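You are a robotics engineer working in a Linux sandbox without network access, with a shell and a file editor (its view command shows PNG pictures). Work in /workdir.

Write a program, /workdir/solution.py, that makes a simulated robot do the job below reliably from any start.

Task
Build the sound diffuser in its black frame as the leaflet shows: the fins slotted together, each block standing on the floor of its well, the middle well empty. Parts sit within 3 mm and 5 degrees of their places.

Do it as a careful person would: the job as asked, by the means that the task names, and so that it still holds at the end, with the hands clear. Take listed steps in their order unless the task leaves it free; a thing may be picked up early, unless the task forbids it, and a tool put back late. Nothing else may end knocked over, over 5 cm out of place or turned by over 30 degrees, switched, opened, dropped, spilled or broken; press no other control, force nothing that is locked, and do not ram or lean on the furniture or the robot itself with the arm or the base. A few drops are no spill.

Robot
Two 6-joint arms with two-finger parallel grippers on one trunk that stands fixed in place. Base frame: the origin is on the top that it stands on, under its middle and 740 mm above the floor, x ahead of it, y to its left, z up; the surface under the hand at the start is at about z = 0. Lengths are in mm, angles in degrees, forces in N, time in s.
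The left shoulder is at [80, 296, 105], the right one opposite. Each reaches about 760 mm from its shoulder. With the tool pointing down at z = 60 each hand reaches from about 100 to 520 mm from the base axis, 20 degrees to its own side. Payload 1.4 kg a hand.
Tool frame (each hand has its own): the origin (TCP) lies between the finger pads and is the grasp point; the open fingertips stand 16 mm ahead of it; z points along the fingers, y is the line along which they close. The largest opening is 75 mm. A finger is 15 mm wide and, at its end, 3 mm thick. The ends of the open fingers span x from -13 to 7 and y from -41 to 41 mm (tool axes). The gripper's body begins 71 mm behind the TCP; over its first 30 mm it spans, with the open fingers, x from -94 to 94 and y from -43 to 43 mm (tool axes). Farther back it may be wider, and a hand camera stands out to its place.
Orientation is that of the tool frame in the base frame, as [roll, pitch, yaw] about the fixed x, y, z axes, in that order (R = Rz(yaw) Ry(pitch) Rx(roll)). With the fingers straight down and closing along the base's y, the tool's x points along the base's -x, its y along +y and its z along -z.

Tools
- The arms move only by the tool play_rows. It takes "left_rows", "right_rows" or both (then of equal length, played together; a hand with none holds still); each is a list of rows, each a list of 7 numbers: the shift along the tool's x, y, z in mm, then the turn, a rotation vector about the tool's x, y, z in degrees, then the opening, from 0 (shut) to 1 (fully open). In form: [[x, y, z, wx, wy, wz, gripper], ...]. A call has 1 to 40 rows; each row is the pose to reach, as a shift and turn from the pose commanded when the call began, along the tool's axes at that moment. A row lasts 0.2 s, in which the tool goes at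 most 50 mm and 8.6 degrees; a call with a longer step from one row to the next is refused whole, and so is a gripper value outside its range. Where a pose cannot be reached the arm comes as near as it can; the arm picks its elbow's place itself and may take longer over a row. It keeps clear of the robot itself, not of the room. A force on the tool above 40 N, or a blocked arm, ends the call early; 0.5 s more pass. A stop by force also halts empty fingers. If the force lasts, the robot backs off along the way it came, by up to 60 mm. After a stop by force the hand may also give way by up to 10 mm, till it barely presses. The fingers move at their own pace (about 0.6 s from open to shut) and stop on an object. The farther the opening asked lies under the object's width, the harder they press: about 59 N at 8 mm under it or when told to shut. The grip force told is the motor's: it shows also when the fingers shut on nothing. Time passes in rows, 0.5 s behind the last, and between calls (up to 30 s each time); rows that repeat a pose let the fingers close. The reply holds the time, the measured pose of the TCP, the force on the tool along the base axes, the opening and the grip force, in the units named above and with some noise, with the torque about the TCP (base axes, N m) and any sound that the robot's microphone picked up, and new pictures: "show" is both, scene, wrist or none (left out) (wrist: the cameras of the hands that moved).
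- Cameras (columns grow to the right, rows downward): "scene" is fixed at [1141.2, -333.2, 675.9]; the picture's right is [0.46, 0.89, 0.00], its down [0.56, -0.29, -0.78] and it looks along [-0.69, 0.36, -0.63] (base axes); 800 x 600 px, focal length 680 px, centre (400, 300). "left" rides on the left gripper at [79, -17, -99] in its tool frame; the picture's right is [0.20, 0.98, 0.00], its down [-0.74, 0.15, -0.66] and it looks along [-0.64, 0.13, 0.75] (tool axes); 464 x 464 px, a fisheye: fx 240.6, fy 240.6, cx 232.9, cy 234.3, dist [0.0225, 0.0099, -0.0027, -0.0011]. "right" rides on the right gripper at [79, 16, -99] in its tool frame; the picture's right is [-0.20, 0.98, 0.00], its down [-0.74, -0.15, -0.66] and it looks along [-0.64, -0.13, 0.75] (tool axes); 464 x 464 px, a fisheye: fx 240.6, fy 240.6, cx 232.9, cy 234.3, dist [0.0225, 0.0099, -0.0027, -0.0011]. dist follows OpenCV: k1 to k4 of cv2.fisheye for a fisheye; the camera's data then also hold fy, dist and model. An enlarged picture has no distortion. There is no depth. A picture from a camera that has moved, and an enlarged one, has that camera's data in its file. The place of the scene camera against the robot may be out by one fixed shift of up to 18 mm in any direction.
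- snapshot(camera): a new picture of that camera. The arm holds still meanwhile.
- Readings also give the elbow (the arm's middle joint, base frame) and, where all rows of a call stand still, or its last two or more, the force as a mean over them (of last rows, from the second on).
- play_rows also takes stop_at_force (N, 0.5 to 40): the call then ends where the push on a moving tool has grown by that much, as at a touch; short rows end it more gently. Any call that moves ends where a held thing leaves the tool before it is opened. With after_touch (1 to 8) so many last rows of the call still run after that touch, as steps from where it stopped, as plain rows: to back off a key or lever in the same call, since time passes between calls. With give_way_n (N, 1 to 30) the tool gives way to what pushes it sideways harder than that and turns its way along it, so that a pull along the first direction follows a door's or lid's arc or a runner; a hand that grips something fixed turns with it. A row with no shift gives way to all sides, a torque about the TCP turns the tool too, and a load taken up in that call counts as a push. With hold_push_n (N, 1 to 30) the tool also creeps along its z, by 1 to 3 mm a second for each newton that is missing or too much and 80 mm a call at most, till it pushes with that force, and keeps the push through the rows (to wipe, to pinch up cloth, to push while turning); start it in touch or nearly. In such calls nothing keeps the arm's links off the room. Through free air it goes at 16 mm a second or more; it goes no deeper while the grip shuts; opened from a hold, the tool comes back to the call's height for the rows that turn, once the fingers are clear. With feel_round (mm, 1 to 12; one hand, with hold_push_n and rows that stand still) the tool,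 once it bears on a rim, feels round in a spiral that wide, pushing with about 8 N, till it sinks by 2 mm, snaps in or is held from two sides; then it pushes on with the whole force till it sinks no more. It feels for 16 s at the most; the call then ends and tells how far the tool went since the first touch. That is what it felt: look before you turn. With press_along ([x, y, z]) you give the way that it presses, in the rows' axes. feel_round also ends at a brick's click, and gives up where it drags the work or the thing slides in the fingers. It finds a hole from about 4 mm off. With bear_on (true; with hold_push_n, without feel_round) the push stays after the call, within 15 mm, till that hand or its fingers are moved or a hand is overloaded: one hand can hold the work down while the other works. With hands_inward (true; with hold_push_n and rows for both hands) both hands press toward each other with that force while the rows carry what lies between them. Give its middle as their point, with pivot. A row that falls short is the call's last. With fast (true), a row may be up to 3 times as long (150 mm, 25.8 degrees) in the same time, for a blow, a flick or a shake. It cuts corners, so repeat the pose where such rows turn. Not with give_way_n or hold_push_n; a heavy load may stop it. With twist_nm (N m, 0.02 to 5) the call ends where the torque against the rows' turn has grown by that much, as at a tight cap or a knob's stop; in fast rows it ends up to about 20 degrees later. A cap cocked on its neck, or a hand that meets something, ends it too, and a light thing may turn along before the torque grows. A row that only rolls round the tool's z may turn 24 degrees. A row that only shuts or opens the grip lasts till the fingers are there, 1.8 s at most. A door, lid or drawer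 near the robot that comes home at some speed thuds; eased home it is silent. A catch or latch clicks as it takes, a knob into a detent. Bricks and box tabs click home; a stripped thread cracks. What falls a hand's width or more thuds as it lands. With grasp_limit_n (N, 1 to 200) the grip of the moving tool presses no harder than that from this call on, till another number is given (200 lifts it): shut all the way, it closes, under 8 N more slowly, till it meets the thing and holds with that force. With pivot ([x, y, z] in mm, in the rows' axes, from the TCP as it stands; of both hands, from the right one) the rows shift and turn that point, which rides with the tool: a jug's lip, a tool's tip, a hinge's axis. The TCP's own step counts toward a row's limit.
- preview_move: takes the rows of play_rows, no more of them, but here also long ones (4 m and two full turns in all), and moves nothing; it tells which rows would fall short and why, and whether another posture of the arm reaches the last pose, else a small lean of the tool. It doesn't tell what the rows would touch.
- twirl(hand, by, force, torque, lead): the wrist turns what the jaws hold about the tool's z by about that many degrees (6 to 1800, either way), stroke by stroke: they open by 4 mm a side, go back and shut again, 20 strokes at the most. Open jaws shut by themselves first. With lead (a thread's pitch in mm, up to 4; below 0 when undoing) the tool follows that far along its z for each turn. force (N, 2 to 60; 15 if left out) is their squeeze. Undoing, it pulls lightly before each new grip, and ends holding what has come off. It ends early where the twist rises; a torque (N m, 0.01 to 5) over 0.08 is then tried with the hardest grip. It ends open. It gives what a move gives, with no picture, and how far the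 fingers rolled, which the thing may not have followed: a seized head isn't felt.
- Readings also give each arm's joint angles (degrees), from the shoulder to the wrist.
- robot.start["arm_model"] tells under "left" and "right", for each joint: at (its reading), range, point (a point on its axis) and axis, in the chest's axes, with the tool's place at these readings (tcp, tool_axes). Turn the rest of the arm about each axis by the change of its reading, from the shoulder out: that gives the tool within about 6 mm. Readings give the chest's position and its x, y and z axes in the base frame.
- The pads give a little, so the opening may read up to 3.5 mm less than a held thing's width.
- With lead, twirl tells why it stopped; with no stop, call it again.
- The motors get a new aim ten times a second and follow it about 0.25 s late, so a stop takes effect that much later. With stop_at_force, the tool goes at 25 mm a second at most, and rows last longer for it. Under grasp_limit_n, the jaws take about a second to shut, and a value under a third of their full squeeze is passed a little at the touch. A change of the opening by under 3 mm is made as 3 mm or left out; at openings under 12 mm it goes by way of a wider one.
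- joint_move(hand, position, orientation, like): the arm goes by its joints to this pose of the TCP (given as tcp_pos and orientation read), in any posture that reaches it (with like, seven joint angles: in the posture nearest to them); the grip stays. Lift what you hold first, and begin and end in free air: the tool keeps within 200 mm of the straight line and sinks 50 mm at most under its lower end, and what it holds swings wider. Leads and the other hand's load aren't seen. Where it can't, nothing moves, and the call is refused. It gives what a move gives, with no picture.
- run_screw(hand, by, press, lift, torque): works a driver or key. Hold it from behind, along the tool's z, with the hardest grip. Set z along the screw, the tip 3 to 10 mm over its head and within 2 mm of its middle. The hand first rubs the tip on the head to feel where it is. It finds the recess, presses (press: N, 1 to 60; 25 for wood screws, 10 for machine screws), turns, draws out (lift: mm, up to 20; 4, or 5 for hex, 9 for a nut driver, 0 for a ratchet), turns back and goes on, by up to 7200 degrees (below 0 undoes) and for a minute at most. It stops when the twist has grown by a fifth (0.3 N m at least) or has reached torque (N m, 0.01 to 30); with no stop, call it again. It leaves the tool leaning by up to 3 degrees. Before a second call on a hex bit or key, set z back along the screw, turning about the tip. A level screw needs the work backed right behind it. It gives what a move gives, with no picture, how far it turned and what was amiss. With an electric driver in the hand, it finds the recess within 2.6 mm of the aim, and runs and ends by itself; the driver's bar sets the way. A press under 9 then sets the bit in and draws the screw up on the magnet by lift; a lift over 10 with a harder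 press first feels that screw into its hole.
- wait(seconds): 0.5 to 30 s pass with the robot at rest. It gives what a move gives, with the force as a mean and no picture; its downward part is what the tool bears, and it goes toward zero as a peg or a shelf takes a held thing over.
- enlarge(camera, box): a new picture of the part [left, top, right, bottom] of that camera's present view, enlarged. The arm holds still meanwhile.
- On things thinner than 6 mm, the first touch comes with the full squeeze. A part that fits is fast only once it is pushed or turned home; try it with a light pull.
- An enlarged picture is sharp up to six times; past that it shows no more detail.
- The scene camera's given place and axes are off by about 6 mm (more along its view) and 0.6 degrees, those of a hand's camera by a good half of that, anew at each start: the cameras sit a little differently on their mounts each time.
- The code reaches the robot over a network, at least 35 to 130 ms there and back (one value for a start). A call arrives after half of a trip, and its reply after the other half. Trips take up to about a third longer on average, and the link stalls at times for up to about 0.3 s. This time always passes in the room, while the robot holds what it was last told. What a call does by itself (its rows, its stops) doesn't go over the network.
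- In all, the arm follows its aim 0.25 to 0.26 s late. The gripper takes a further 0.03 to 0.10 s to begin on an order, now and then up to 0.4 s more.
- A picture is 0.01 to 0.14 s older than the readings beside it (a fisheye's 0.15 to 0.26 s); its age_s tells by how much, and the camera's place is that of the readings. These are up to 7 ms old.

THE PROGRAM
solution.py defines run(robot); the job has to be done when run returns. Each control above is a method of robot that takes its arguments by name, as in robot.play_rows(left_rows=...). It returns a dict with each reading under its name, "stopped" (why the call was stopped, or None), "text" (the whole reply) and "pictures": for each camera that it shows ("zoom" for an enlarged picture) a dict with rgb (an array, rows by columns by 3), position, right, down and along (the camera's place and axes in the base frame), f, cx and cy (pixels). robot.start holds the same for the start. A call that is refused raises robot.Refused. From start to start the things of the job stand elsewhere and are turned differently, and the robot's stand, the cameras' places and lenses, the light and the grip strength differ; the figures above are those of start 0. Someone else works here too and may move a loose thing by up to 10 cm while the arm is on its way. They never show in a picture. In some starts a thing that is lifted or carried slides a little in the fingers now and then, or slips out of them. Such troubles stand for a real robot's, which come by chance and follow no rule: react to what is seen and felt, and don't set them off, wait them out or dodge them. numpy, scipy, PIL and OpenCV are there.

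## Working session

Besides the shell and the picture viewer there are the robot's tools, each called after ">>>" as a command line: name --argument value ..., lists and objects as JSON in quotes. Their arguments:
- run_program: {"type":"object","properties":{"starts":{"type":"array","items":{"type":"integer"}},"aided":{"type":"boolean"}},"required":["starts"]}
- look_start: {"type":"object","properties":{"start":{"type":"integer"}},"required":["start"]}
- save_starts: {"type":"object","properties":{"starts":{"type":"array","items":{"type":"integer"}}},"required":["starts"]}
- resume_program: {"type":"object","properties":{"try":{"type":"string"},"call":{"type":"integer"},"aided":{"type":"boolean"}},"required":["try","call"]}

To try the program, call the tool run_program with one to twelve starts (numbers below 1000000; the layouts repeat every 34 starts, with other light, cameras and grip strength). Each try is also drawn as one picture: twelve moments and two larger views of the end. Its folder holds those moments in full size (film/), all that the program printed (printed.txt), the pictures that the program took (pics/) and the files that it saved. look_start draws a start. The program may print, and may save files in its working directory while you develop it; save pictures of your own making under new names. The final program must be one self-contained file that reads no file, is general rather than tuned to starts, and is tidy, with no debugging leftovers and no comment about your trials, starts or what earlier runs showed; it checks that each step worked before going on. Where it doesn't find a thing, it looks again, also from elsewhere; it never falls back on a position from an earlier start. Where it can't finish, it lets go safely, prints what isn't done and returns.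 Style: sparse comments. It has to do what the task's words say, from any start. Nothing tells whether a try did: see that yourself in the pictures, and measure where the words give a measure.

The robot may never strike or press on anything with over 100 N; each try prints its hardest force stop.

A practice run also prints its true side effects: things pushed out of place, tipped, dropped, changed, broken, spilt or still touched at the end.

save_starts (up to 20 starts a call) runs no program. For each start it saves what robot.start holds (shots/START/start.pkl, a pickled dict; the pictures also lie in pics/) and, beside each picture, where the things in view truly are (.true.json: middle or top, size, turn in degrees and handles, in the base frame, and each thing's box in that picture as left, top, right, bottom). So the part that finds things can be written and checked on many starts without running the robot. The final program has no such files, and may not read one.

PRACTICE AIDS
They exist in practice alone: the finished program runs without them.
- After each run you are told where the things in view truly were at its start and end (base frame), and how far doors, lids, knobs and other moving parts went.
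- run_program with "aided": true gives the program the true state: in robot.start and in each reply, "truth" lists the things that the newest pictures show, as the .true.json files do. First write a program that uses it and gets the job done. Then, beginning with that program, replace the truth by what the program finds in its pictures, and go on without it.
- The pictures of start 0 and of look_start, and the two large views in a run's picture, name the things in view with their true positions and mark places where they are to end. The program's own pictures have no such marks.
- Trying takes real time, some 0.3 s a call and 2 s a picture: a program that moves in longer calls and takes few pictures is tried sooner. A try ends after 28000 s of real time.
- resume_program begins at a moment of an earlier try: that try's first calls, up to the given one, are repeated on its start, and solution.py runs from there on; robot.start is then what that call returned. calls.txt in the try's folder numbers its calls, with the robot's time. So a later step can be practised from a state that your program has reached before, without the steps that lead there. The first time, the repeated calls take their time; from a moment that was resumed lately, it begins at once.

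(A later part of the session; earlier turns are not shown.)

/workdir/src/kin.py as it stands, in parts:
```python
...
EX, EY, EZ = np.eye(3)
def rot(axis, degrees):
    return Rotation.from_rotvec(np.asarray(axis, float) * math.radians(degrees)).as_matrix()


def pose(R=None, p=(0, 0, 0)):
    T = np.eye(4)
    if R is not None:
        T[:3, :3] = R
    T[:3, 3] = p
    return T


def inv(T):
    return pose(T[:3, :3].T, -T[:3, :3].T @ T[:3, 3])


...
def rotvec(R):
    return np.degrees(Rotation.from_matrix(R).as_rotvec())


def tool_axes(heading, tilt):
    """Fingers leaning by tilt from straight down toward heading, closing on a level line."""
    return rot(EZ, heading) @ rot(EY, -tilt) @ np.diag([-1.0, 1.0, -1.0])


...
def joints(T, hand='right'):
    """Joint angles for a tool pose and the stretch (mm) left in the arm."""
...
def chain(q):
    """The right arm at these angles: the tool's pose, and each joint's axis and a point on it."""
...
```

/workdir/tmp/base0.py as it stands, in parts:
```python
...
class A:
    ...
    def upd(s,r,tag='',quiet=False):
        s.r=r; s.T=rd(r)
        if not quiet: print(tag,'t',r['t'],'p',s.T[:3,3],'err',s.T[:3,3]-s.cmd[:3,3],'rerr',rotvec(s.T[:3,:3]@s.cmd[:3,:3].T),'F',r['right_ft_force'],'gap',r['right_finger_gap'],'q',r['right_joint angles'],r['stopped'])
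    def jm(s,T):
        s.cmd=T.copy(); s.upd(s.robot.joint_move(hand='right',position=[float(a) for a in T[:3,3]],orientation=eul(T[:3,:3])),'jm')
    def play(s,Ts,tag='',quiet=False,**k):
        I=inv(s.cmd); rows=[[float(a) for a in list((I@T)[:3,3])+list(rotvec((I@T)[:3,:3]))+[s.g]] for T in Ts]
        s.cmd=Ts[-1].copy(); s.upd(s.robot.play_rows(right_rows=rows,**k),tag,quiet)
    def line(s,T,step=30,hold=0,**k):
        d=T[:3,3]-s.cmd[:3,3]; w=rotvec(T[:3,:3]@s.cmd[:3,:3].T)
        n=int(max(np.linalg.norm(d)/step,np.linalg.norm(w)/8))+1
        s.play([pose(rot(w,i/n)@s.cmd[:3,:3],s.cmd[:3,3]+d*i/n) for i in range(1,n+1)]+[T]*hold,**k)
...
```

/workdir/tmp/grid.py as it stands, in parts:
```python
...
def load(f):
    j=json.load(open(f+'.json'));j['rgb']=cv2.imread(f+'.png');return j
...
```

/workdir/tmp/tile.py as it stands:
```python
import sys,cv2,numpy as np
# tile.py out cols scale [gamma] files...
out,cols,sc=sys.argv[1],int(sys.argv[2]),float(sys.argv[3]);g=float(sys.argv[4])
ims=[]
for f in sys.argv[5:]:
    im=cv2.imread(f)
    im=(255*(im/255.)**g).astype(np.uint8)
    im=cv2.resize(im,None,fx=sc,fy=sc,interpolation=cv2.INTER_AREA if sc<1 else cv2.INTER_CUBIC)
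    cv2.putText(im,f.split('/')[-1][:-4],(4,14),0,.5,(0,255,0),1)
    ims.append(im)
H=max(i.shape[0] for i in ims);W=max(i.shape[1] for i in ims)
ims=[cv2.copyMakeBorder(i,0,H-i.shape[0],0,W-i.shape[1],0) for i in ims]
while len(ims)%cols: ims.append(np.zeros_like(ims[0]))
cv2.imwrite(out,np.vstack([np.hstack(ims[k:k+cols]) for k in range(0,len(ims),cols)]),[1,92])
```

```bash
cd /workdir; cat > tmp/exp1.py <<'E'
import pickle,os
def park(robot):
    r=robot.start;T0=pose(Rotation.from_euler('xyz',r['left_orientation'],degrees=True).as_matrix(),r['left_tcp_pos'])
    rows=[];cur=T0
    for T in (pose(tool_axes(0,max(10,rotvec(T0[:3,:3]@tool_axes(0,0).T)[1]*-1)),T0[:3,3]+(-10,0,50)),pose(tool_axes(15,20),(260,360,230))):
        d=T[:3,3]-cur[:3,3];w=rotvec(T[:3,:3]@cur[:3,:3].T);n=int(max(np.linalg.norm(d)/30,np.linalg.norm(w)/6))+1
        for i in range(1,n+1):
            X=inv(T0)@pose(rot(w,i/n)@cur[:3,:3],cur[:3,3]+d*i/n);rows.append([float(a) for a in [*X[:3,3],*rotvec(X[:3,:3]),1]])
        cur=T
    r=robot.play_rows(left_rows=rows);print('left',r['left_tcp_pos'],r['stopped'])
def jline(a,T,**k):
    q0,q1=joints(a.cmd)[0],joints(T)[0];n=2
    while True:
        Ts=[chain(q0+(q1-q0)*i/n)[0] for i in range(n+1)]
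        if all(np.linalg.norm((inv(x)@y)[:3,3])<45 and np.linalg.norm(rotvec((inv(x)@y)[:3,:3]))<8 for x,y in zip(Ts,Ts[1:])):break
        n+=1
    a.play(Ts[1:]+[Ts[-1]]*2,**k)
def run(robot):
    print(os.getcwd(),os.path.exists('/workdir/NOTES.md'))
    a=A(robot);log=[robot.start]
    park(robot)
    a.jm(pose(tool_axes(0,12),[400,-295,190]))
    for p,h,t,s in (((450,-300,190),0,15,0),((430,-170,200),20,17,0),((305,-38,325),-57,-21,-28),((302,70,240),-39,-37,-23),((330,-190,270),-65,-20,-20),((520,-90,250),-60,-15,-42)):
        T=pose(tool_axes(h,t)@rot(EX,s),p);print(joints(T))
        jline(a,T,show='wrist',quiet=True);log.append(a.r)
    log.append(robot.snapshot(camera='scene'))
    pickle.dump(log,open('log.pkl','wb'))
E
cat src/kin.py tmp/base0.py tmp/exp1.py > solution.py; python -c "
exec(open('solution.py').read())
for p,h,t,s in (((450,-300,190),0,15,0),((430,-170,200),20,17,0),((305,-38,325),-57,-21,-28),((302,70,240),-39,-37,-23),((330,-190,270),-65,-20,-20),((520,-90,250),-60,-15,-42)):
    print(joints(pose(tool_axes(h,t)@rot(EX,s),p)))
print(joints(pose(tool_axes(15,20),(260,360,230)),'left'))
"
```

```text
(array([ 0.  , 25.82, 56.82, 82.35, 90.  ,  0.  ]), 36.00368624097865)
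(array([19.35, 25.05, 55.72, 82.23, 89.81, -0.62]), 34.21252404375366)
(array([31.43,  1.22, 68.29, 81.3 , 70.78, 98.77]), 57.32488735150986)
(array([38.59, 20.48, 71.12, 68.75, 51.32, 92.34]), 63.294825363904124)
(array([ 0.01, -1.08, 80.13, 89.79, 64.16, 71.14]), 84.13464480945743)
(array([12.63, 22.48, 65.98, 52.54, 67.46, 86.49]), 52.64517005135201)
(array([-16.84, -17.03,  94.06,  82.97,  89.37,  -1.73]), 121.58358688638685)
```

```bash
cd /workdir; sed -i 's/((330,-190,270),-65,-20,-20)/((330,-190,270),-65,-20,-28)/' tmp/exp1.py; cat src/kin.py tmp/base0.py tmp/exp1.py > solution.py
```

```text
(no output)
```

>>> run_program --starts '[0,5,9,17,18,21]'

```text
start 0: the program ran to its end; ended at 16 s after 9 calls; force stops 0; side effects: none; picture: runs/011_start0/film.png
truly, at the start (base frame, mm): diffuser frame middle [489.0, -79.0, 18.0], turned 5.0 degrees; long fin middle [760.0, 37.0, 22.0], turned 0.0 degrees; long fin middle [760.0, 75.0, 22.0], turned 0.0 degrees; short fin middle [760.0, -115.0, 22.0], turned 0.0 degrees; short fin middle [760.0, -77.0, 22.0], turned 0.0 degrees; short fin middle [760.0, -39.0, 22.0], turned 0.0 degrees; short fin middle [760.0, -1.0, 22.0], turned 0.0 degrees; maple diffuser block middle [335.0, -172.0, 25.0], turned 7.0 degrees; maple diffuser block middle [269.0, -200.0, 25.0], turned 3.0 degrees; maple diffuser block middle [157.0, -147.0, 25.0], turned -20.0 degrees; maple diffuser block middle [313.0, -112.0, 25.0], turned 12.0 degrees; bamboo diffuser block middle [251.0, -53.0, 34.0], turned 0.0 degrees; bamboo diffuser block middle [193.0, -33.0, 34.0], turned -8.0 degrees; bamboo diffuser block middle [120.0, -29.0, 34.0], turned 9.0 degrees; padauk diffuser block middle [405.0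, 77.0, 43.0], turned -14.0 degrees; padauk diffuser block middle [258.0, 27.0, 43.0], turned -8.0 degrees
truly, at the end (base frame, mm): diffuser frame middle [489.0, -79.0, 18.0], turned 5.0 degrees; long fin middle [760.0, 37.0, 22.0], turned 0.0 degrees; long fin middle [760.0, 75.0, 22.0], turned 0.0 degrees; short fin middle [760.0, -115.0, 22.0], turned 0.0 degrees; short fin middle [760.0, -77.0, 22.0], turned 0.0 degrees; short fin middle [760.0, -39.0, 22.0], turned 0.0 degrees; short fin middle [760.0, -1.0, 22.0], turned 0.0 degrees; maple diffuser block middle [335.0, -172.0, 25.0], turned 7.0 degrees; maple diffuser block middle [269.0, -200.0, 25.0], turned 3.0 degrees; maple diffuser block middle [157.0, -147.0, 25.0], turned -20.0 degrees; maple diffuser block middle [313.0, -112.0, 25.0], turned 12.0 degrees; bamboo diffuser block middle [251.0, -53.0, 34.0], turned 0.0 degrees; padauk diffuser block middle [405.0, 77.0, 43.0], turned -14.0 degrees; padauk diffuser block middle [258.0, 27.0, 43.0], turned -8.0 degrees; padauk diffuser block middle [186.0, 28.0, 43.0], turned -2.0 degrees; walnut diffuser block middle [98.0, 85.0, 52.0], turned -19.0 degrees
/workdir/runs/011_start0 True
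left [261.9, 360.6, 225.0] None
jm t 2.9 p [ 399.4 -294.2  186.7] err [-0.6  0.8 -3.3] rerr [0.59 0.6  0.12] F [-4.1, -0.5, -3.6] gap 75.1 q [0.6, 16.2, 0.0, 70.9, 81.5, 89.5, 0.6] None
(array([ 0.  , 25.82, 56.82, 82.35, 90.  ,  0.  ]), 36.00368624097865)
(array([19.35, 25.05, 55.72, 82.23, 89.81, -0.62]), 34.21252404375366)
(array([31.43,  1.22, 68.29, 81.3 , 70.78, 98.77]), 57.32488735150986)
(array([38.59, 20.48, 71.12, 68.75, 51.32, 92.34]), 63.294825363904124)
(array([-1.44, -8.5 , 89.7 , 79.79, 61.35, 73.49]), 109.19307791752692)
(array([12.63, 22.48, 65.98, 52.54, 67.46, 86.49]), 52.64517005135201)

start 5: the program ran to its end; ended at 15 s after 9 calls; force stops 0; side effects: none; picture: runs/011_start5/film.png
truly, at the start (base frame, mm): diffuser frame middle [489.0, -33.0, 18.0], turned -2.0 degrees; long fin middle [760.0, 37.0, 22.0], turned 0.0 degrees; long fin middle [760.0, 75.0, 22.0], turned 0.0 degrees; short fin middle [760.0, -115.0, 22.0], turned 0.0 degrees; short fin middle [760.0, -77.0, 22.0], turned 0.0 degrees; short fin middle [760.0, -39.0, 22.0], turned 0.0 degrees; short fin middle [760.0, -1.0, 22.0], turned 0.0 degrees; maple diffuser block middle [430.0, -169.0, 25.0], turned 32.0 degrees; maple diffuser block middle [289.0, -106.0, 25.0], turned 15.0 degrees; maple diffuser block middle [297.0, -236.0, 25.0], turned 35.0 degrees; maple diffuser block middle [329.0, -21.0, 25.0], turned -7.0 degrees; bamboo diffuser block middle [243.0, 50.0, 34.0], turned 19.0 degrees; bamboo diffuser block middle [225.0, -51.0, 34.0], turned -6.0 degrees; bamboo diffuser block middle [132.0, -155.0, 34.0], turned -23.0 degrees; padauk diffuser block middle [425.0, 129.0, 43.0], turned 4.0 degrees; padauk diffuser block middle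 [328.0, 41.0, 43.0], turned 17.0 degrees
truly, at the end (base frame, mm): diffuser frame middle [489.0, -33.0, 18.0], turned -2.0 degrees; long fin middle [760.0, 37.0, 22.0], turned 0.0 degrees; long fin middle [760.0, 75.0, 22.0], turned 0.0 degrees; short fin middle [760.0, -115.0, 22.0], turned 0.0 degrees; short fin middle [760.0, -77.0, 22.0], turned 0.0 degrees; short fin middle [760.0, -39.0, 22.0], turned 0.0 degrees; short fin middle [760.0, -1.0, 22.0], turned 0.0 degrees; maple diffuser block middle [430.0, -169.0, 25.0], turned 32.0 degrees; maple diffuser block middle [289.0, -106.0, 25.0], turned 15.0 degrees; maple diffuser block middle [297.0, -236.0, 25.0], turned 35.0 degrees; maple diffuser block middle [329.0, -21.0, 25.0], turned -7.0 degrees; bamboo diffuser block middle [243.0, 50.0, 34.0], turned 19.0 degrees; bamboo diffuser block middle [225.0, -51.0, 34.0], turned -6.0 degrees; bamboo diffuser block middle [132.0, -155.0, 34.0], turned -23.0 degrees; padauk diffuser block middle [425.0, 129.0, 43.0], turned 4.0 degrees; padauk diffuser block middle [328.0, 41.0, 43.0], turned 17.0 degrees
/workdir/runs/011_start5 True
left [262.4, 360.4, 224.9] None
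jm t 2.7 p [ 399.6 -294.3  186.6] err [-0.4  0.7 -3.4] rerr [ 0.39  0.5  -0.02] F [-2.0, 0.2, -3.1] gap 75.0 q [0.7, 16.0, 0.0, 71.1, 81.3, 89.7, 0.8] None
(array([ 0.  , 25.82, 56.82, 82.35, 90.  ,  0.  ]), 36.00368624097865)
(array([19.35, 25.05, 55.72, 82.23, 89.81, -0.62]), 34.21252404375366)
(array([31.43,  1.22, 68.29, 81.3 , 70.78, 98.77]), 57.32488735150986)
(array([38.59, 20.48, 71.12, 68.75, 51.32, 92.34]), 63.294825363904124)
(array([-1.44, -8.5 , 89.7 , 79.79, 61.35, 73.49]), 109.19307791752692)
(array([12.63, 22.48, 65.98, 52.54, 67.46, 86.49]), 52.64517005135201)

start 9: the program ran to its end; ended at 16 s after 9 calls; force stops 0; side effects: none; picture: runs/011_start9/film.png
truly, at the start (base frame, mm): diffuser frame middle [542.0, -76.0, 18.0], turned 6.0 degrees; long fin middle [760.0, 35.0, 22.0], turned 0.0 degrees; long fin middle [761.0, 77.0, 25.0], turned 0.0 degrees; short fin middle [760.0, -115.0, 22.0], turned 0.0 degrees; short fin middle [760.0, -77.0, 22.0], turned 0.0 degrees; short fin middle [760.0, -39.0, 22.0], turned 0.0 degrees; short fin middle [760.0, -1.0, 22.0], turned 0.0 degrees; maple diffuser block middle [379.0, -151.0, 25.0], turned 20.0 degrees; maple diffuser block middle [214.0, -19.0, 25.0], turned -6.0 degrees; maple diffuser block middle [180.0, -191.0, 25.0], turned 17.0 degrees; maple diffuser block middle [340.0, -47.0, 25.0], turned 12.0 degrees; bamboo diffuser block middle [276.0, -36.0, 34.0], turned 7.0 degrees; bamboo diffuser block middle [299.0, -169.0, 34.0], turned 19.0 degrees; bamboo diffuser block middle [107.0, 14.0, 34.0], turned 19.0 degrees; padauk diffuser block middle [356.0, 28.0, 43.0], turned 5.0 degrees; padauk diffuser block middle [296.0, 22.0, 43.0], turned 7.0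 degrees
truly, at the end (base frame, mm): diffuser frame middle [542.0, -76.0, 18.0], turned 6.0 degrees; long fin middle [760.0, 35.0, 22.0], turned 0.0 degrees; long fin middle [761.0, 77.0, 25.0], turned 0.0 degrees; short fin middle [760.0, -115.0, 22.0], turned 0.0 degrees; short fin middle [760.0, -77.0, 22.0], turned 0.0 degrees; short fin middle [760.0, -39.0, 22.0], turned 0.0 degrees; short fin middle [760.0, -1.0, 22.0], turned 0.0 degrees; maple diffuser block middle [379.0, -151.0, 25.0], turned 20.0 degrees; maple diffuser block middle [214.0, -19.0, 25.0], turned -6.0 degrees; maple diffuser block middle [180.0, -191.0, 25.0], turned 17.0 degrees; maple diffuser block middle [340.0, -47.0, 25.0], turned 12.0 degrees; bamboo diffuser block middle [276.0, -36.0, 34.0], turned 7.0 degrees; bamboo diffuser block middle [299.0, -169.0, 34.0], turned 19.0 degrees; bamboo diffuser block middle [107.0, 14.0, 34.0], turned 19.0 degrees; padauk diffuser block middle [356.0, 28.0, 43.0], turned 5.0 degrees; padauk diffuser block middle [296.0, 22.0, 43.0], turned 7.0 degrees
/workdir/runs/011_start9 True
left [264.5, 361.3, 231.5] None
jm t 3.1 p [ 399.1 -294.5  186.7] err [-0.9  0.5 -3.3] rerr [0.59 0.5  0.12] F [-1.7, -0.1, -2.4] gap 75.1 q [0.6, 16.0, 0.0, 71.2, 81.3, 89.6, 0.7] None
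(array([ 0.  , 25.82, 56.82, 82.35, 90.  ,  0.  ]), 36.00368624097865)
(array([19.35, 25.05, 55.72, 82.23, 89.81, -0.62]), 34.21252404375366)
(array([31.43,  1.22, 68.29, 81.3 , 70.78, 98.77]), 57.32488735150986)
(array([38.59, 20.48, 71.12, 68.75, 51.32, 92.34]), 63.294825363904124)
(array([-1.44, -8.5 , 89.7 , 79.79, 61.35, 73.49]), 109.19307791752692)
(array([12.63, 22.48, 65.98, 52.54, 67.46, 86.49]), 52.64517005135201)

start 17: the program ran to its end; ended at 14 s after 9 calls; force stops 0; side effects: none; picture: runs/011_start17/film.png
truly, at the start (base frame, mm): diffuser frame middle [521.0, -17.0, 18.0], turned 2.0 degrees; long fin middle [760.0, 37.0, 22.0], turned 0.0 degrees; long fin middle [760.0, 75.0, 22.0], turned 0.0 degrees; short fin middle [760.0, -115.0, 22.0], turned 0.0 degrees; short fin middle [760.0, -77.0, 22.0], turned 0.0 degrees; short fin middle [760.0, -39.0, 22.0], turned 0.0 degrees; short fin middle [760.0, -1.0, 22.0], turned 0.0 degrees; maple diffuser block middle [416.0, -201.0, 25.0], turned 13.0 degrees; maple diffuser block middle [324.0, -176.0, 25.0], turned -3.0 degrees; maple diffuser block middle [158.0, -156.0, 25.0], turned 27.0 degrees; maple diffuser block middle [332.0, -20.0, 25.0], turned 32.0 degrees; bamboo diffuser block middle [262.0, -36.0, 34.0], turned 15.0 degrees; bamboo diffuser block middle [201.0, -45.0, 34.0], turned 8.0 degrees; bamboo diffuser block middle [103.0, -73.0, 34.0], turned -20.0 degrees; padauk diffuser block middle [322.0, 54.0, 43.0], turned -20.0 degrees; padauk diffuser block middle [254.0, 31.0, 43.0], turned -1.0 degrees
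truly, at the end (base frame, mm): diffuser frame middle [521.0, -17.0, 18.0], turned 2.0 degrees; long fin middle [760.0, 37.0, 22.0], turned 0.0 degrees; long fin middle [760.0, 75.0, 22.0], turned 0.0 degrees; short fin middle [760.0, -115.0, 22.0], turned 0.0 degrees; short fin middle [760.0, -77.0, 22.0], turned 0.0 degrees; short fin middle [760.0, -39.0, 22.0], turned 0.0 degrees; short fin middle [760.0, -1.0, 22.0], turned 0.0 degrees; maple diffuser block middle [416.0, -201.0, 25.0], turned 13.0 degrees; maple diffuser block middle [324.0, -176.0, 25.0], turned -3.0 degrees; maple diffuser block middle [158.0, -156.0, 25.0], turned 27.0 degrees; maple diffuser block middle [332.0, -20.0, 25.0], turned 32.0 degrees; bamboo diffuser block middle [262.0, -36.0, 34.0], turned 15.0 degrees; bamboo diffuser block middle [201.0, -45.0, 34.0], turned 8.0 degrees; bamboo diffuser block middle [103.0, -73.0, 34.0], turned -20.0 degrees; padauk diffuser block middle [322.0, 54.0, 43.0], turned -20.0 degrees; padauk diffuser block middle [254.0, 31.0, 43.0], turned -1.0 degrees
/workdir/runs/011_start17 True
left [302.4, 299.6, 291.5] None
jm t 1.7 p [ 399.6 -294.9  185.9] err [-0.4  0.1 -4.1] rerr [0.49 0.8  0.  ] F [-4.0, -0.7, -4.9] gap 75.0 q [0.6, 16.3, 0.0, 70.9, 81.5, 89.6, 0.6] None
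(array([ 0.  , 25.82, 56.82, 82.35, 90.  ,  0.  ]), 36.00368624097865)
(array([19.35, 25.05, 55.72, 82.23, 89.81, -0.62]), 34.21252404375366)
(array([31.43,  1.22, 68.29, 81.3 , 70.78, 98.77]), 57.32488735150986)
(array([38.59, 20.48, 71.12, 68.75, 51.32, 92.34]), 63.294825363904124)
(array([-1.44, -8.5 , 89.7 , 79.79, 61.35, 73.49]), 109.19307791752692)
(array([12.63, 22.48, 65.98, 52.54, 67.46, 86.49]), 52.64517005135201)

start 18: the program ran to its end; ended at 15 s after 9 calls; force stops 0; side effects: none; picture: runs/011_start18/film.png
truly, at the start (base frame, mm): diffuser frame middle [502.0, -93.0, 18.0], turned 5.0 degrees; long fin middle [760.0, 37.0, 22.0], turned 0.0 degrees; long fin middle [760.0, 75.0, 22.0], turned 0.0 degrees; short fin middle [760.0, -115.0, 22.0], turned 0.0 degrees; short fin middle [760.0, -77.0, 22.0], turned 0.0 degrees; short fin middle [760.0, -39.0, 22.0], turned 0.0 degrees; short fin middle [760.0, -1.0, 22.0], turned 0.0 degrees; maple diffuser block middle [342.0, -185.0, 25.0], turned -19.0 degrees; maple diffuser block middle [270.0, -188.0, 25.0], turned -27.0 degrees; maple diffuser block middle [144.0, -68.0, 25.0], turned -5.0 degrees; maple diffuser block middle [454.0, 39.0, 25.0], turned 33.0 degrees; bamboo diffuser block middle [262.0, -43.0, 34.0], turned 10.0 degrees; bamboo diffuser block middle [195.0, -169.0, 34.0], turned -26.0 degrees; bamboo diffuser block middle [185.0, 8.0, 34.0], turned -29.0 degrees; padauk diffuser block middle [338.0, 31.0, 43.0], turned -20.0 degrees; padauk diffuser block middle [278.0, 27.0, 43.0], turned -14.0 degrees
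truly, at the end (base frame, mm): diffuser frame middle [502.0, -93.0, 18.0], turned 5.0 degrees; long fin middle [760.0, 37.0, 22.0], turned 0.0 degrees; long fin middle [760.0, 75.0, 22.0], turned 0.0 degrees; short fin middle [760.0, -115.0, 22.0], turned 0.0 degrees; short fin middle [760.0, -77.0, 22.0], turned 0.0 degrees; short fin middle [760.0, -39.0, 22.0], turned 0.0 degrees; short fin middle [760.0, -1.0, 22.0], turned 0.0 degrees; maple diffuser block middle [342.0, -185.0, 25.0], turned -19.0 degrees; maple diffuser block middle [270.0, -188.0, 25.0], turned -27.0 degrees; maple diffuser block middle [144.0, -68.0, 25.0], turned -5.0 degrees; maple diffuser block middle [454.0, 39.0, 25.0], turned 33.0 degrees; bamboo diffuser block middle [262.0, -43.0, 34.0], turned 10.0 degrees; bamboo diffuser block middle [195.0, -169.0, 34.0], turned -26.0 degrees; bamboo diffuser block middle [185.0, 8.0, 34.0], turned -29.0 degrees; padauk diffuser block middle [338.0, 31.0, 43.0], turned -20.0 degrees; padauk diffuser block middle [278.0, 27.0, 43.0], turned -14.0 degrees
/workdir/runs/011_start18 True
left [262.0, 359.2, 227.0] None
jm t 2.7 p [ 400.6 -293.8  187.3] err [ 0.6  1.2 -2.7] rerr [ 0.59  0.4  -0.08] F [2.9, -0.5, 0.4] gap 75.1 q [0.7, 16.2, 0.0, 70.8, 81.4, 89.6, 0.9] None
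(array([ 0.  , 25.82, 56.82, 82.35, 90.  ,  0.  ]), 36.00368624097865)
(array([19.35, 25.05, 55.72, 82.23, 89.81, -0.62]), 34.21252404375366)
(array([31.43,  1.22, 68.29, 81.3 , 70.78, 98.77]), 57.32488735150986)
(array([38.59, 20.48, 71.12, 68.75, 51.32, 92.34]), 63.294825363904124)
(array([-1.44, -8.5 , 89.7 , 79.79, 61.35, 73.49]), 109.19307791752692)
(array([12.63, 22.48, 65.98, 52.54, 67.46, 86.49]), 52.64517005135201)

start 21: the program ran to its end; ended at 16 s after 9 calls; force stops 0; side effects: none; picture: runs/011_start21/film.png
truly, at the start (base frame, mm): diffuser frame middle [513.0, -79.0, 18.0], turned 7.0 degrees; long fin middle [760.0, 37.0, 22.0], turned 0.0 degrees; long fin middle [760.0, 75.0, 22.0], turned 0.0 degrees; short fin middle [760.0, -115.0, 22.0], turned 0.0 degrees; short fin middle [760.0, -77.0, 22.0], turned 0.0 degrees; short fin middle [760.0, -39.0, 22.0], turned 0.0 degrees; short fin middle [760.0, -1.0, 22.0], turned 0.0 degrees; maple diffuser block middle [459.0, -231.0, 25.0], turned -16.0 degrees; maple diffuser block middle [324.0, -180.0, 25.0], turned -10.0 degrees; maple diffuser block middle [310.0, -108.0, 25.0], turned 2.0 degrees; maple diffuser block middle [344.0, -52.0, 25.0], turned -1.0 degrees; bamboo diffuser block middle [263.0, -41.0, 34.0], turned 13.0 degrees; bamboo diffuser block middle [202.0, -56.0, 34.0], turned -6.0 degrees; bamboo diffuser block middle [115.0, -62.0, 34.0], turned -2.0 degrees; padauk diffuser block middle [328.0, 31.0, 43.0], turned -12.0 degrees; padauk diffuser block middle [308.0, 95.0, 43.0], turned -11.0 degrees
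truly, at the end (base frame, mm): diffuser frame middle [513.0, -79.0, 18.0], turned 7.0 degrees; long fin middle [760.0, 37.0, 22.0], turned 0.0 degrees; long fin middle [760.0, 75.0, 22.0], turned 0.0 degrees; short fin middle [760.0, -115.0, 22.0], turned 0.0 degrees; short fin middle [760.0, -77.0, 22.0], turned 0.0 degrees; short fin middle [760.0, -39.0, 22.0], turned 0.0 degrees; short fin middle [760.0, -1.0, 22.0], turned 0.0 degrees; maple diffuser block middle [459.0, -231.0, 25.0], turned -16.0 degrees; maple diffuser block middle [324.0, -180.0, 25.0], turned -10.0 degrees; maple diffuser block middle [310.0, -108.0, 25.0], turned 2.0 degrees; maple diffuser block middle [344.0, -52.0, 25.0], turned -1.0 degrees; bamboo diffuser block middle [263.0, -41.0, 34.0], turned 13.0 degrees; bamboo diffuser block middle [202.0, -56.0, 34.0], turned -6.0 degrees; bamboo diffuser block middle [115.0, -62.0, 34.0], turned -2.0 degrees; padauk diffuser block middle [328.0, 31.0, 43.0], turned -12.0 degrees; padauk diffuser block middle [308.0, 95.0, 43.0], turned -11.0 degrees
/workdir/runs/011_start21 True
left [266.9, 363.3, 231.3] None
jm t 3.3 p [ 398.1 -294.9  185.6] err [-1.9  0.1 -4.4] rerr [0.2  0.9  0.04] F [-1.1, -0.1, -3.8] gap 74.9 q [0.7, 16.1, 0.0, 71.2, 81.6, 90.0, 0.7] None
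(array([ 0.  , 25.82, 56.82, 82.35, 90.  ,  0.  ]), 36.00368624097865)
(array([19.35, 25.05, 55.72, 82.23, 89.81, -0.62]), 34.21252404375366)
(array([31.43,  1.22, 68.29, 81.3 , 70.78, 98.77]), 57.32488735150986)
(array([38.59, 20.48, 71.12, 68.75, 51.32, 92.34]), 63.294825363904124)
(array([-1.44, -8.5 , 89.7 , 79.79, 61.35, 73.49]), 109.19307791752692)
(array([12.63, 22.48, 65.98, 52.54, 67.46, 86.49]), 52.64517005135201)
```

```bash
cd /workdir; ls runs/011_start0/pics; python tmp/tile.py tmp/a.jpg 3 1.2 0.8 runs/011_start0/pics/00[3-8]_right.png;  python tmp/tile.py tmp/b.jpg 3 1.2 0.8 runs/011_start9/pics/00[3-8]_right.png
```

```text
000_left.json
000_left.png
000_right.json
000_right.png
000_scene.json
000_scene.png
003_right.json
003_right.png
004_right.json
004_right.png
006_right.json
006_right.png
007_right.json
007_right.png
009_right.json
009_right.png
010_right.json
010_right.png
011_scene.json
011_scene.png
```

```bash
cd /workdir; python tmp/tile.py tmp/a.jpg 3 1.1 0.8 runs/011_start0/pics/0{03,04,06,07,09,10}_right.png;  python tmp/tile.py tmp/b.jpg 3 1.1 0.8 runs/011_start9/pics/0{03,04,06,07,09,10}_right.png
```

```text
(no output)
```

View /workdir/tmp/a.jpg

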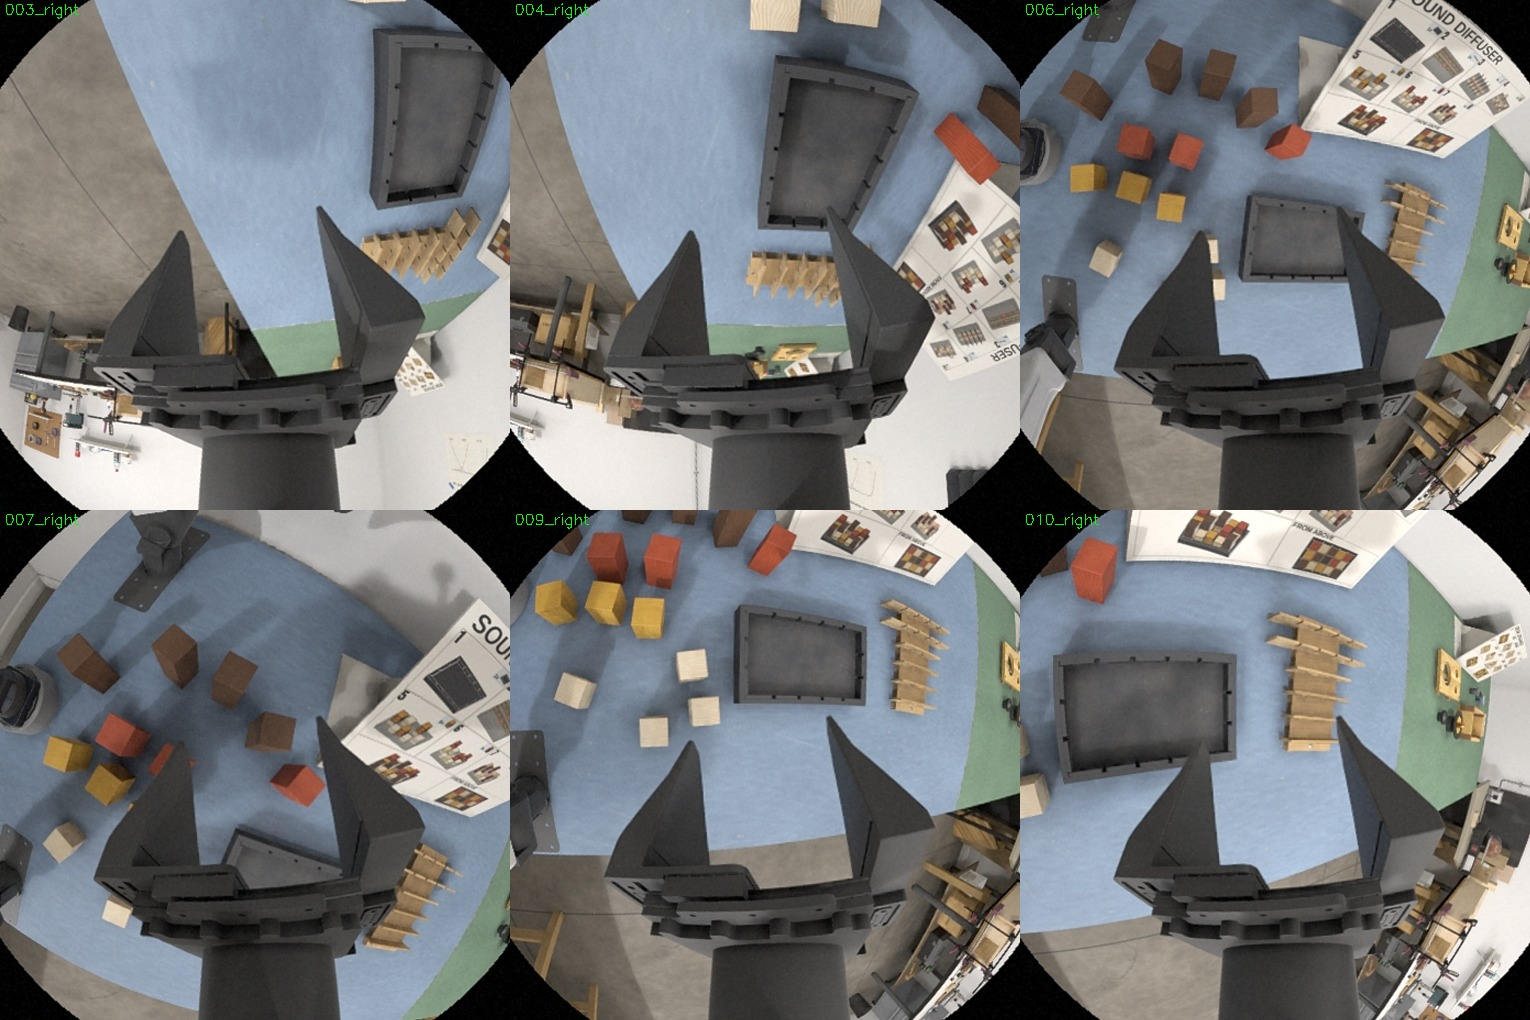

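View /workdir/tmp/b.jpg

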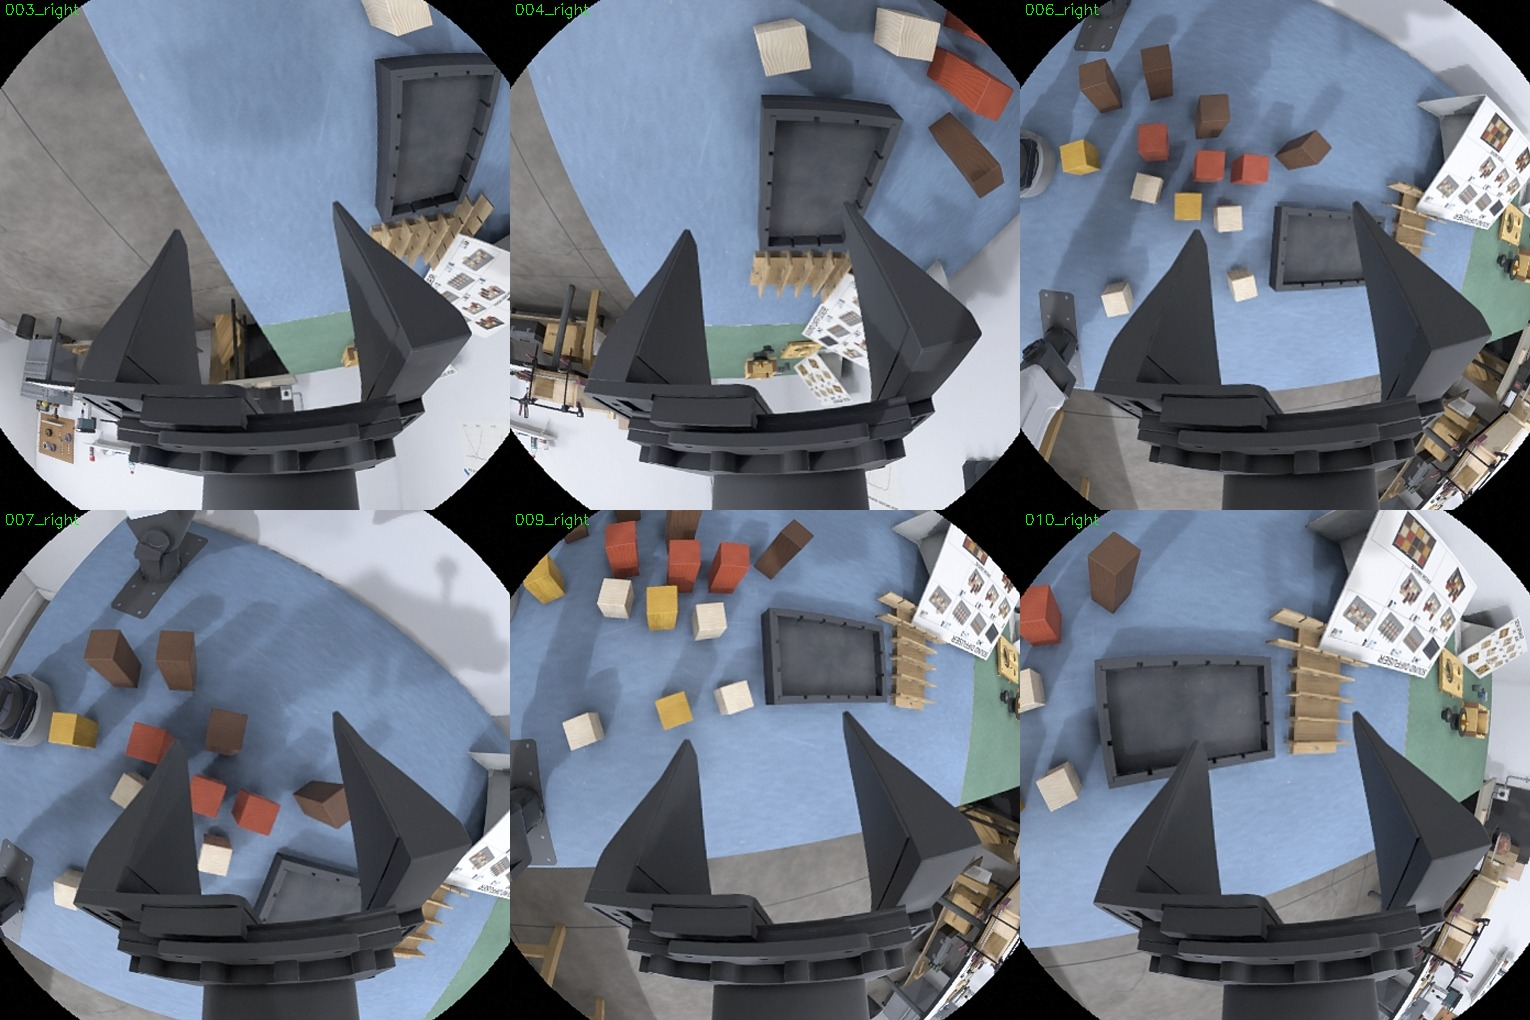

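```bash
cd /workdir
cat > tmp/exp2.py <<'E'
import pickle
def run(robot):
    a=A(robot);log=[];rng=np.random.default_rng(1)
    band=np.array([.3,.5,.6,.3,.3,.3])
    base=pose(tool_axes(0,20),[530,-260,110]);a.jm(base)
    for name,pat in (('plain',[0,0,0]),('d1',[2,-1.75,1.5,-1.25,1,-.75,.5,-.25,0,0]),('d2',[2,2,-1.6,-1.6,1.3,1.3,-1,-1,.7,.7,-.4,-.4,0,0]),('d3',[3,-2.6,2.2,-1.8,1.4,-1,.6,0,0]),('one',[-3,-3,-2,-1,-.5,0,0,0])):
        for i in range(14):
            T=pose(rot(rng.normal(size=3),.5)@base[:3,:3],base[:3,3]+rng.uniform(-8,8,3));q=joints(T)[0]
            a.play([chain(q+k*band)[0] for k in pat],quiet=True);log.append((name,T,a.T,a.r['right_ft_force'],a.r['right_ft_torque']))
    # slow ramps in small steps
    for d in (EZ,-EZ,EY,-EY,EX,-EX):
        for i in range(14):
            T=pose(None,d*1.0)@a.cmd;a.play([T],quiet=True);log.append(('ramp',T,a.T,a.r['right_ft_force'],a.r['right_ft_torque']))
    for i in range(4):
        a.upd(robot.wait(seconds=3),quiet=True);log.append(('wait',T,a.T,a.r['right_ft_force'],a.r['right_ft_torque']))
    pickle.dump(log,open('log.pkl','wb'))
E
cat src/kin.py tmp/base0.py tmp/exp2.py > solution.py
```

```text
(no output)
```

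>>> run_program --starts '[0,3]'

```text
start 0: the program ran to its end; ended at 247 s after 159 calls; force stops 0; side effects: none; picture: runs/012_start0/film.png
truly, at the start (base frame, mm): diffuser frame middle [489.0, -79.0, 18.0], turned 5.0 degrees; long fin middle [760.0, 37.0, 22.0], turned 0.0 degrees; long fin middle [760.0, 75.0, 22.0], turned 0.0 degrees; short fin middle [760.0, -115.0, 22.0], turned 0.0 degrees; short fin middle [760.0, -77.0, 22.0], turned 0.0 degrees; short fin middle [760.0, -39.0, 22.0], turned 0.0 degrees; short fin middle [760.0, -1.0, 22.0], turned 0.0 degrees; maple diffuser block middle [335.0, -172.0, 25.0], turned 7.0 degrees; maple diffuser block middle [269.0, -200.0, 25.0], turned 3.0 degrees; maple diffuser block middle [157.0, -147.0, 25.0], turned -20.0 degrees; maple diffuser block middle [313.0, -112.0, 25.0], turned 12.0 degrees; bamboo diffuser block middle [251.0, -53.0, 34.0], turned 0.0 degrees; bamboo diffuser block middle [193.0, -33.0, 34.0], turned -8.0 degrees; bamboo diffuser block middle [120.0, -29.0, 34.0], turned 9.0 degrees; padauk diffuser block middle [405.0, 77.0, 43.0], turned -14.0 degrees; padauk diffuser block middle [258.0, 27.0, 43.0], turned -8.0 degrees
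truly, at the end (base frame, mm): diffuser frame middle [489.0, -79.0, 18.0], turned 5.0 degrees; long fin middle [760.0, 37.0, 22.0], turned 0.0 degrees; long fin middle [760.0, 75.0, 22.0], turned 0.0 degrees; short fin middle [760.0, -115.0, 22.0], turned 0.0 degrees; short fin middle [760.0, -77.0, 22.0], turned 0.0 degrees; short fin middle [760.0, -39.0, 22.0], turned 0.0 degrees; short fin middle [760.0, -1.0, 22.0], turned 0.0 degrees; maple diffuser block middle [335.0, -172.0, 25.0], turned 7.0 degrees; maple diffuser block middle [313.0, -112.0, 25.0], turned 12.0 degrees; bamboo diffuser block middle [251.0, -53.0, 34.0], turned 0.0 degrees; bamboo diffuser block middle [193.0, -33.0, 34.0], turned -8.0 degrees; bamboo diffuser block middle [120.0, -29.0, 34.0], turned 9.0 degrees; padauk diffuser block middle [405.0, 77.0, 43.0], turned -14.0 degrees; padauk diffuser block middle [258.0, 27.0, 43.0], turned -8.0 degrees; padauk diffuser block middle [186.0, 28.0, 43.0], turned -2.0 degrees; walnut diffuser block middle [98.0, 85.0, 52.0], turned -19.0 degrees
jm t 1.0 p [ 528.7 -261.6  114.1] err [-1.3 -1.6  4.1] rerr [ 0.38 -0.2   0.14] F [-8.1, -0.2, -2.8] gap 75.1 q [4.7, 37.2, 0.0, 57.6, 65.1, 91.2, 4.4] None

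start 3: the program ran to its end; ended at 242 s after 159 calls; force stops 0; side effects: none; picture: runs/012_start3/film.png
truly, at the start (base frame, mm): diffuser frame middle [515.0, -78.0, 18.0], turned -8.0 degrees; long fin middle [760.0, 37.0, 22.0], turned 0.0 degrees; long fin middle [760.0, 75.0, 22.0], turned 0.0 degrees; short fin middle [760.0, -115.0, 22.0], turned 0.0 degrees; short fin middle [760.0, -77.0, 22.0], turned 0.0 degrees; short fin middle [760.0, -39.0, 22.0], turned 0.0 degrees; short fin middle [760.0, -1.0, 22.0], turned 0.0 degrees; maple diffuser block middle [345.0, -199.0, 25.0], turned 19.0 degrees; maple diffuser block middle [262.0, -204.0, 25.0], turned 14.0 degrees; maple diffuser block middle [331.0, -140.0, 25.0], turned -1.0 degrees; maple diffuser block middle [350.0, -75.0, 25.0], turned 10.0 degrees; bamboo diffuser block middle [268.0, -27.0, 34.0], turned -3.0 degrees; bamboo diffuser block middle [210.0, -44.0, 34.0], turned 0.0 degrees; bamboo diffuser block middle [106.0, -127.0, 34.0], turned 29.0 degrees; padauk diffuser block middle [327.0, 48.0, 43.0], turned -7.0 degrees; padauk diffuser block middle [259.0, 54.0, 43.0], turned -10.0 degrees
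truly, at the end (base frame, mm): diffuser frame middle [515.0, -78.0, 18.0], turned -8.0 degrees; long fin middle [760.0, 37.0, 22.0], turned 0.0 degrees; long fin middle [760.0, 75.0, 22.0], turned 0.0 degrees; short fin middle [760.0, -115.0, 22.0], turned 0.0 degrees; short fin middle [760.0, -77.0, 22.0], turned 0.0 degrees; short fin middle [760.0, -39.0, 22.0], turned 0.0 degrees; short fin middle [760.0, -1.0, 22.0], turned 0.0 degrees; maple diffuser block middle [345.0, -199.0, 25.0], turned 19.0 degrees; maple diffuser block middle [262.0, -204.0, 25.0], turned 14.0 degrees; maple diffuser block middle [331.0, -140.0, 25.0], turned -1.0 degrees; maple diffuser block middle [350.0, -75.0, 25.0], turned 10.0 degrees; bamboo diffuser block middle [268.0, -27.0, 34.0], turned -3.0 degrees; bamboo diffuser block middle [210.0, -44.0, 34.0], turned 0.0 degrees; bamboo diffuser block middle [106.0, -127.0, 34.0], turned 29.0 degrees; padauk diffuser block middle [327.0, 48.0, 43.0], turned -7.0 degrees; padauk diffuser block middle [259.0, 54.0, 43.0], turned -10.0 degrees
jm t 0.9 p [ 528.5 -261.1  114. ] err [-1.5 -1.1  4. ] rerr [ 0.19 -0.2   0.27] F [-10.1, -2.2, -3.5] gap 75.0 q [4.8, 37.2, 0.0, 57.6, 65.1, 91.3, 4.3] None
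```

```bash
cd /workdir; cat > tmp/t11.py <<'E'
exec(open('tmp/dev.py').read())
for s in (0,3):
    L=pickle.load(open(f'runs/012_start{s}/log.pkl','rb'))
    for n in ('plain','d1','d2','d3','one'):
        E=np.array([np.r_[l[2][:3,3]-l[1][:3,3],joints(l[2])[0]-joints(l[1])[0]] for l in L if l[0]==n]);print(s,n,E.mean(0),E.std(0))
    R=np.array([l[2][:3,3] for l in L if l[0] in('ramp','wait')]);R-=R[0]
    for k,ax in enumerate((2,2,1,1,0,0)): print(R[k*14:k*14+14,ax],R[k*14+13]-R[k*14])
    print(R[-5:])
    X=np.array([joints(l[1])[0]-joints(l[2])[0] for l in L]);Y=[]
    for l in L:
        T,ax,pt=chain(joints(l[2])[0]);Y.append([ax[i]@(np.cross(T[:3,3]-pt[i],l[3])/1000+l[4]) for i in range(6)])
    Y=np.array(Y)
    for i in range(6):
        c=np.polyfit(X[:,i],Y[:,i],1);print(i,c*[57.3,1],(Y[:,i]-np.polyval(c,X[:,i])).std())
E
python tmp/t11.py
```

```text
0 plain [-0.6  -0.29 -1.82 -0.05  0.09  0.24 -0.04 -0.05 -0.01] [0.75 2.18 5.42 0.26 0.91 0.52 0.57 0.29 0.32]
0 d1 [-0.27 -0.42 -2.04 -0.02  0.17  0.14 -0.05  0.08 -0.04] [0.34 0.72 2.25 0.07 0.29 0.22 0.18 0.11 0.07]
0 d2 [-0.21 -0.45 -2.54 -0.03  0.27  0.08 -0.01  0.04 -0.08] [0.8  0.54 1.89 0.05 0.3  0.25 0.16 0.09 0.1 ]
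0 d3 [-0.34 -0.3  -2.74 -0.03  0.35 -0.02  0.1   0.   -0.09] [0.66 0.66 1.62 0.07 0.21 0.26 0.16 0.09 0.11]
0 one [ 2.43 -0.88  4.91 -0.24 -0.42 -0.27 -0.35 -0.41 -0.42] [1.13 0.89 3.12 0.1  0.33 0.26 0.19 0.14 0.11]
[ 0.  -0.7 -0.6 -0.9 -0.1  0.4  0.8  2.5  4.1  4.9  5.8  7.1  8.1  9. ] [-3.3 -0.3  9. ]
[ 9.1  9.   9.   8.9  7.8  5.   2.8  2.7  1.5  0.2 -2.7 -3.  -3.8 -4. ] [ -0.9   0.8 -13.1]
[ 0.3  0.7  1.   3.1  3.4  4.8  6.5  6.6  8.4  8.7  9.7 11.3 11.9 12.8] [-0.7 12.5 -0.6]
[12.6 12.4 11.7 11.4 10.9 10.3 10.   9.7  8.2  8.1  6.2  5.3  4.4  3. ] [ 0.8 -9.6  0. ]
[-4.  -4.  -4.  -1.3  0.8  1.5  3.7  4.1  5.1  6.4  7.6  7.9  9.   9.8] [13.8 -0.7  1.2]
[ 9.9  9.9  9.1  7.6  5.   4.1  3.2  1.7  1.1  0.3 -0.9 -1.9 -3.1 -3.8] [-13.7  -1.  -10.4]
[[ -3.8   1.2 -14.7]
 [ -3.9   1.2 -14.7]
 [ -4.    1.1 -14.6]
 [ -4.1   1.1 -14.6]
 [ -4.2   1.  -14.5]]
0 [-45.06   0.01] 0.26470569681857004
1 [30.14 -0.13] 0.6869935665291295
2 [-118.91   -0.34] 0.8654724341976597
3 [93.09 -0.09] 0.7976092993692472
4 [ 4.8  -0.03] 0.10762083008372825
5 [-8.14  0.01] 0.036026430801739964
3 plain [-0.64 -0.69 -1.94 -0.13  0.15  0.15  0.04 -0.17 -0.08] [1.43 2.33 5.01 0.28 0.88 0.72 0.63 0.41 0.33]
3 d1 [-0.22 -0.43 -1.64 -0.04  0.11  0.16 -0.07  0.   -0.06] [0.71 0.94 1.94 0.08 0.33 0.34 0.2  0.17 0.08]
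3 d2 [ 0.15 -0.15 -2.59 -0.02  0.3   0.06 -0.09  0.01 -0.02] [0.81 0.75 2.65 0.07 0.32 0.31 0.14 0.12 0.1 ]
3 d3 [ 0.32 -0.29 -1.68 -0.02  0.27 -0.09  0.    0.03 -0.12] [1.06 0.77 1.81 0.1  0.19 0.38 0.16 0.14 0.16]
3 one [ 2.19 -0.84  4.68 -0.24 -0.4  -0.25 -0.31 -0.42 -0.39] [0.96 1.01 3.03 0.12 0.39 0.32 0.18 0.17 0.1 ]
[ 0.  -0.2 -0.6 -0.6 -0.7  0.8  2.2  3.   3.1  4.8  5.1  7.6  8.2  9. ] [-3.1  1.2  9. ]
[ 9.   9.   8.8  5.   5.2  5.1  3.8  2.4  2.4  0.8 -0.2 -0.1 -4.5 -5.7] [ -0.6   0.5 -14.7]
[ 1.7  2.8  3.3  5.2  5.9  7.   8.   8.1  9.4 10.5 11.2 12.  13.2 14.6] [-1.2 12.9 -0.1]
[14.4 14.4 14.  12.3 12.5 11.8 11.6 11.5 10.6  9.8  8.6  7.2  6.9  5.2] [ 1.3 -9.2  0. ]
[-3.2 -3.2 -1.6 -1.4  0.7  3.   4.   5.2  5.3  6.6  6.7  7.9  9.3  9.9] [13.1 -0.3  1.6]
[ 9.9 10.1 10.   7.7  6.1  4.   3.3  2.3  0.6  0.  -0.8 -1.4 -3.1 -3.6] [-13.5  -1.4 -11. ]
[[ -3.6   3.1 -14.9]
 [ -3.7   3.  -14.9]
 [ -3.8   2.9 -14.8]
 [ -3.8   2.9 -14.7]
 [ -3.9   2.8 -14.6]]
0 [-39.07   0.01] 0.22598977782204485
1 [30.68  0.03] 0.5852230265813539
2 [-93.14   0.11] 0.8338373597740105
3 [76.32  0.14] 0.762212667309601
4 [ 2.03 -0.03] 0.0999661494027808
5 [-6.55  0.01] 0.036462726273469484
```

```bash
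cd /workdir; cat > tmp/t12.py <<'E'
exec(open('tmp/dev.py').read())
def plot(series,size=(1500,150),lim=1.6):
    im=np.full((size[1],size[0],3),255,np.uint8)
    for y in (-1,0,1): cv2.line(im,(0,int(size[1]/2-y*size[1]/2/lim)),(size[0],int(size[1]/2-y*size[1]/2/lim)),(200,200,200))
    for s,c in zip(series,((255,0,0),(0,0,255),(0,150,0))):
        P=np.int32(np.column_stack([np.linspace(5,size[0]-5,len(s)),size[1]/2-s*size[1]/2/lim]))
        cv2.polylines(im,[P],False,c,1,cv2.LINE_AA)
        for p in P: cv2.circle(im,tuple(p),2,c,-1)
    im[-1]=0
    return im
out=[]
L0=pickle.load(open(f'runs/012_start0/log.pkl','rb'));L3=pickle.load(open(f'runs/012_start3/log.pkl','rb'))
C=np.array([joints(l[1])[0] for l in L0]);Q0=np.array([joints(l[2])[0] for l in L0]);Q3=np.array([joints(l[2])[0] for l in L3])
for i in range(6): out.append(plot([C[:,i]-Q0[:,i],C[:,i]-Q3[:,i],np.r_[0,np.clip(np.diff(C[:,i]),-1.5,1.5)]]))
cv2.imwrite('tmp/a.jpg',np.vstack(out))
E
python tmp/t12.py
```

```text
(no output)
```

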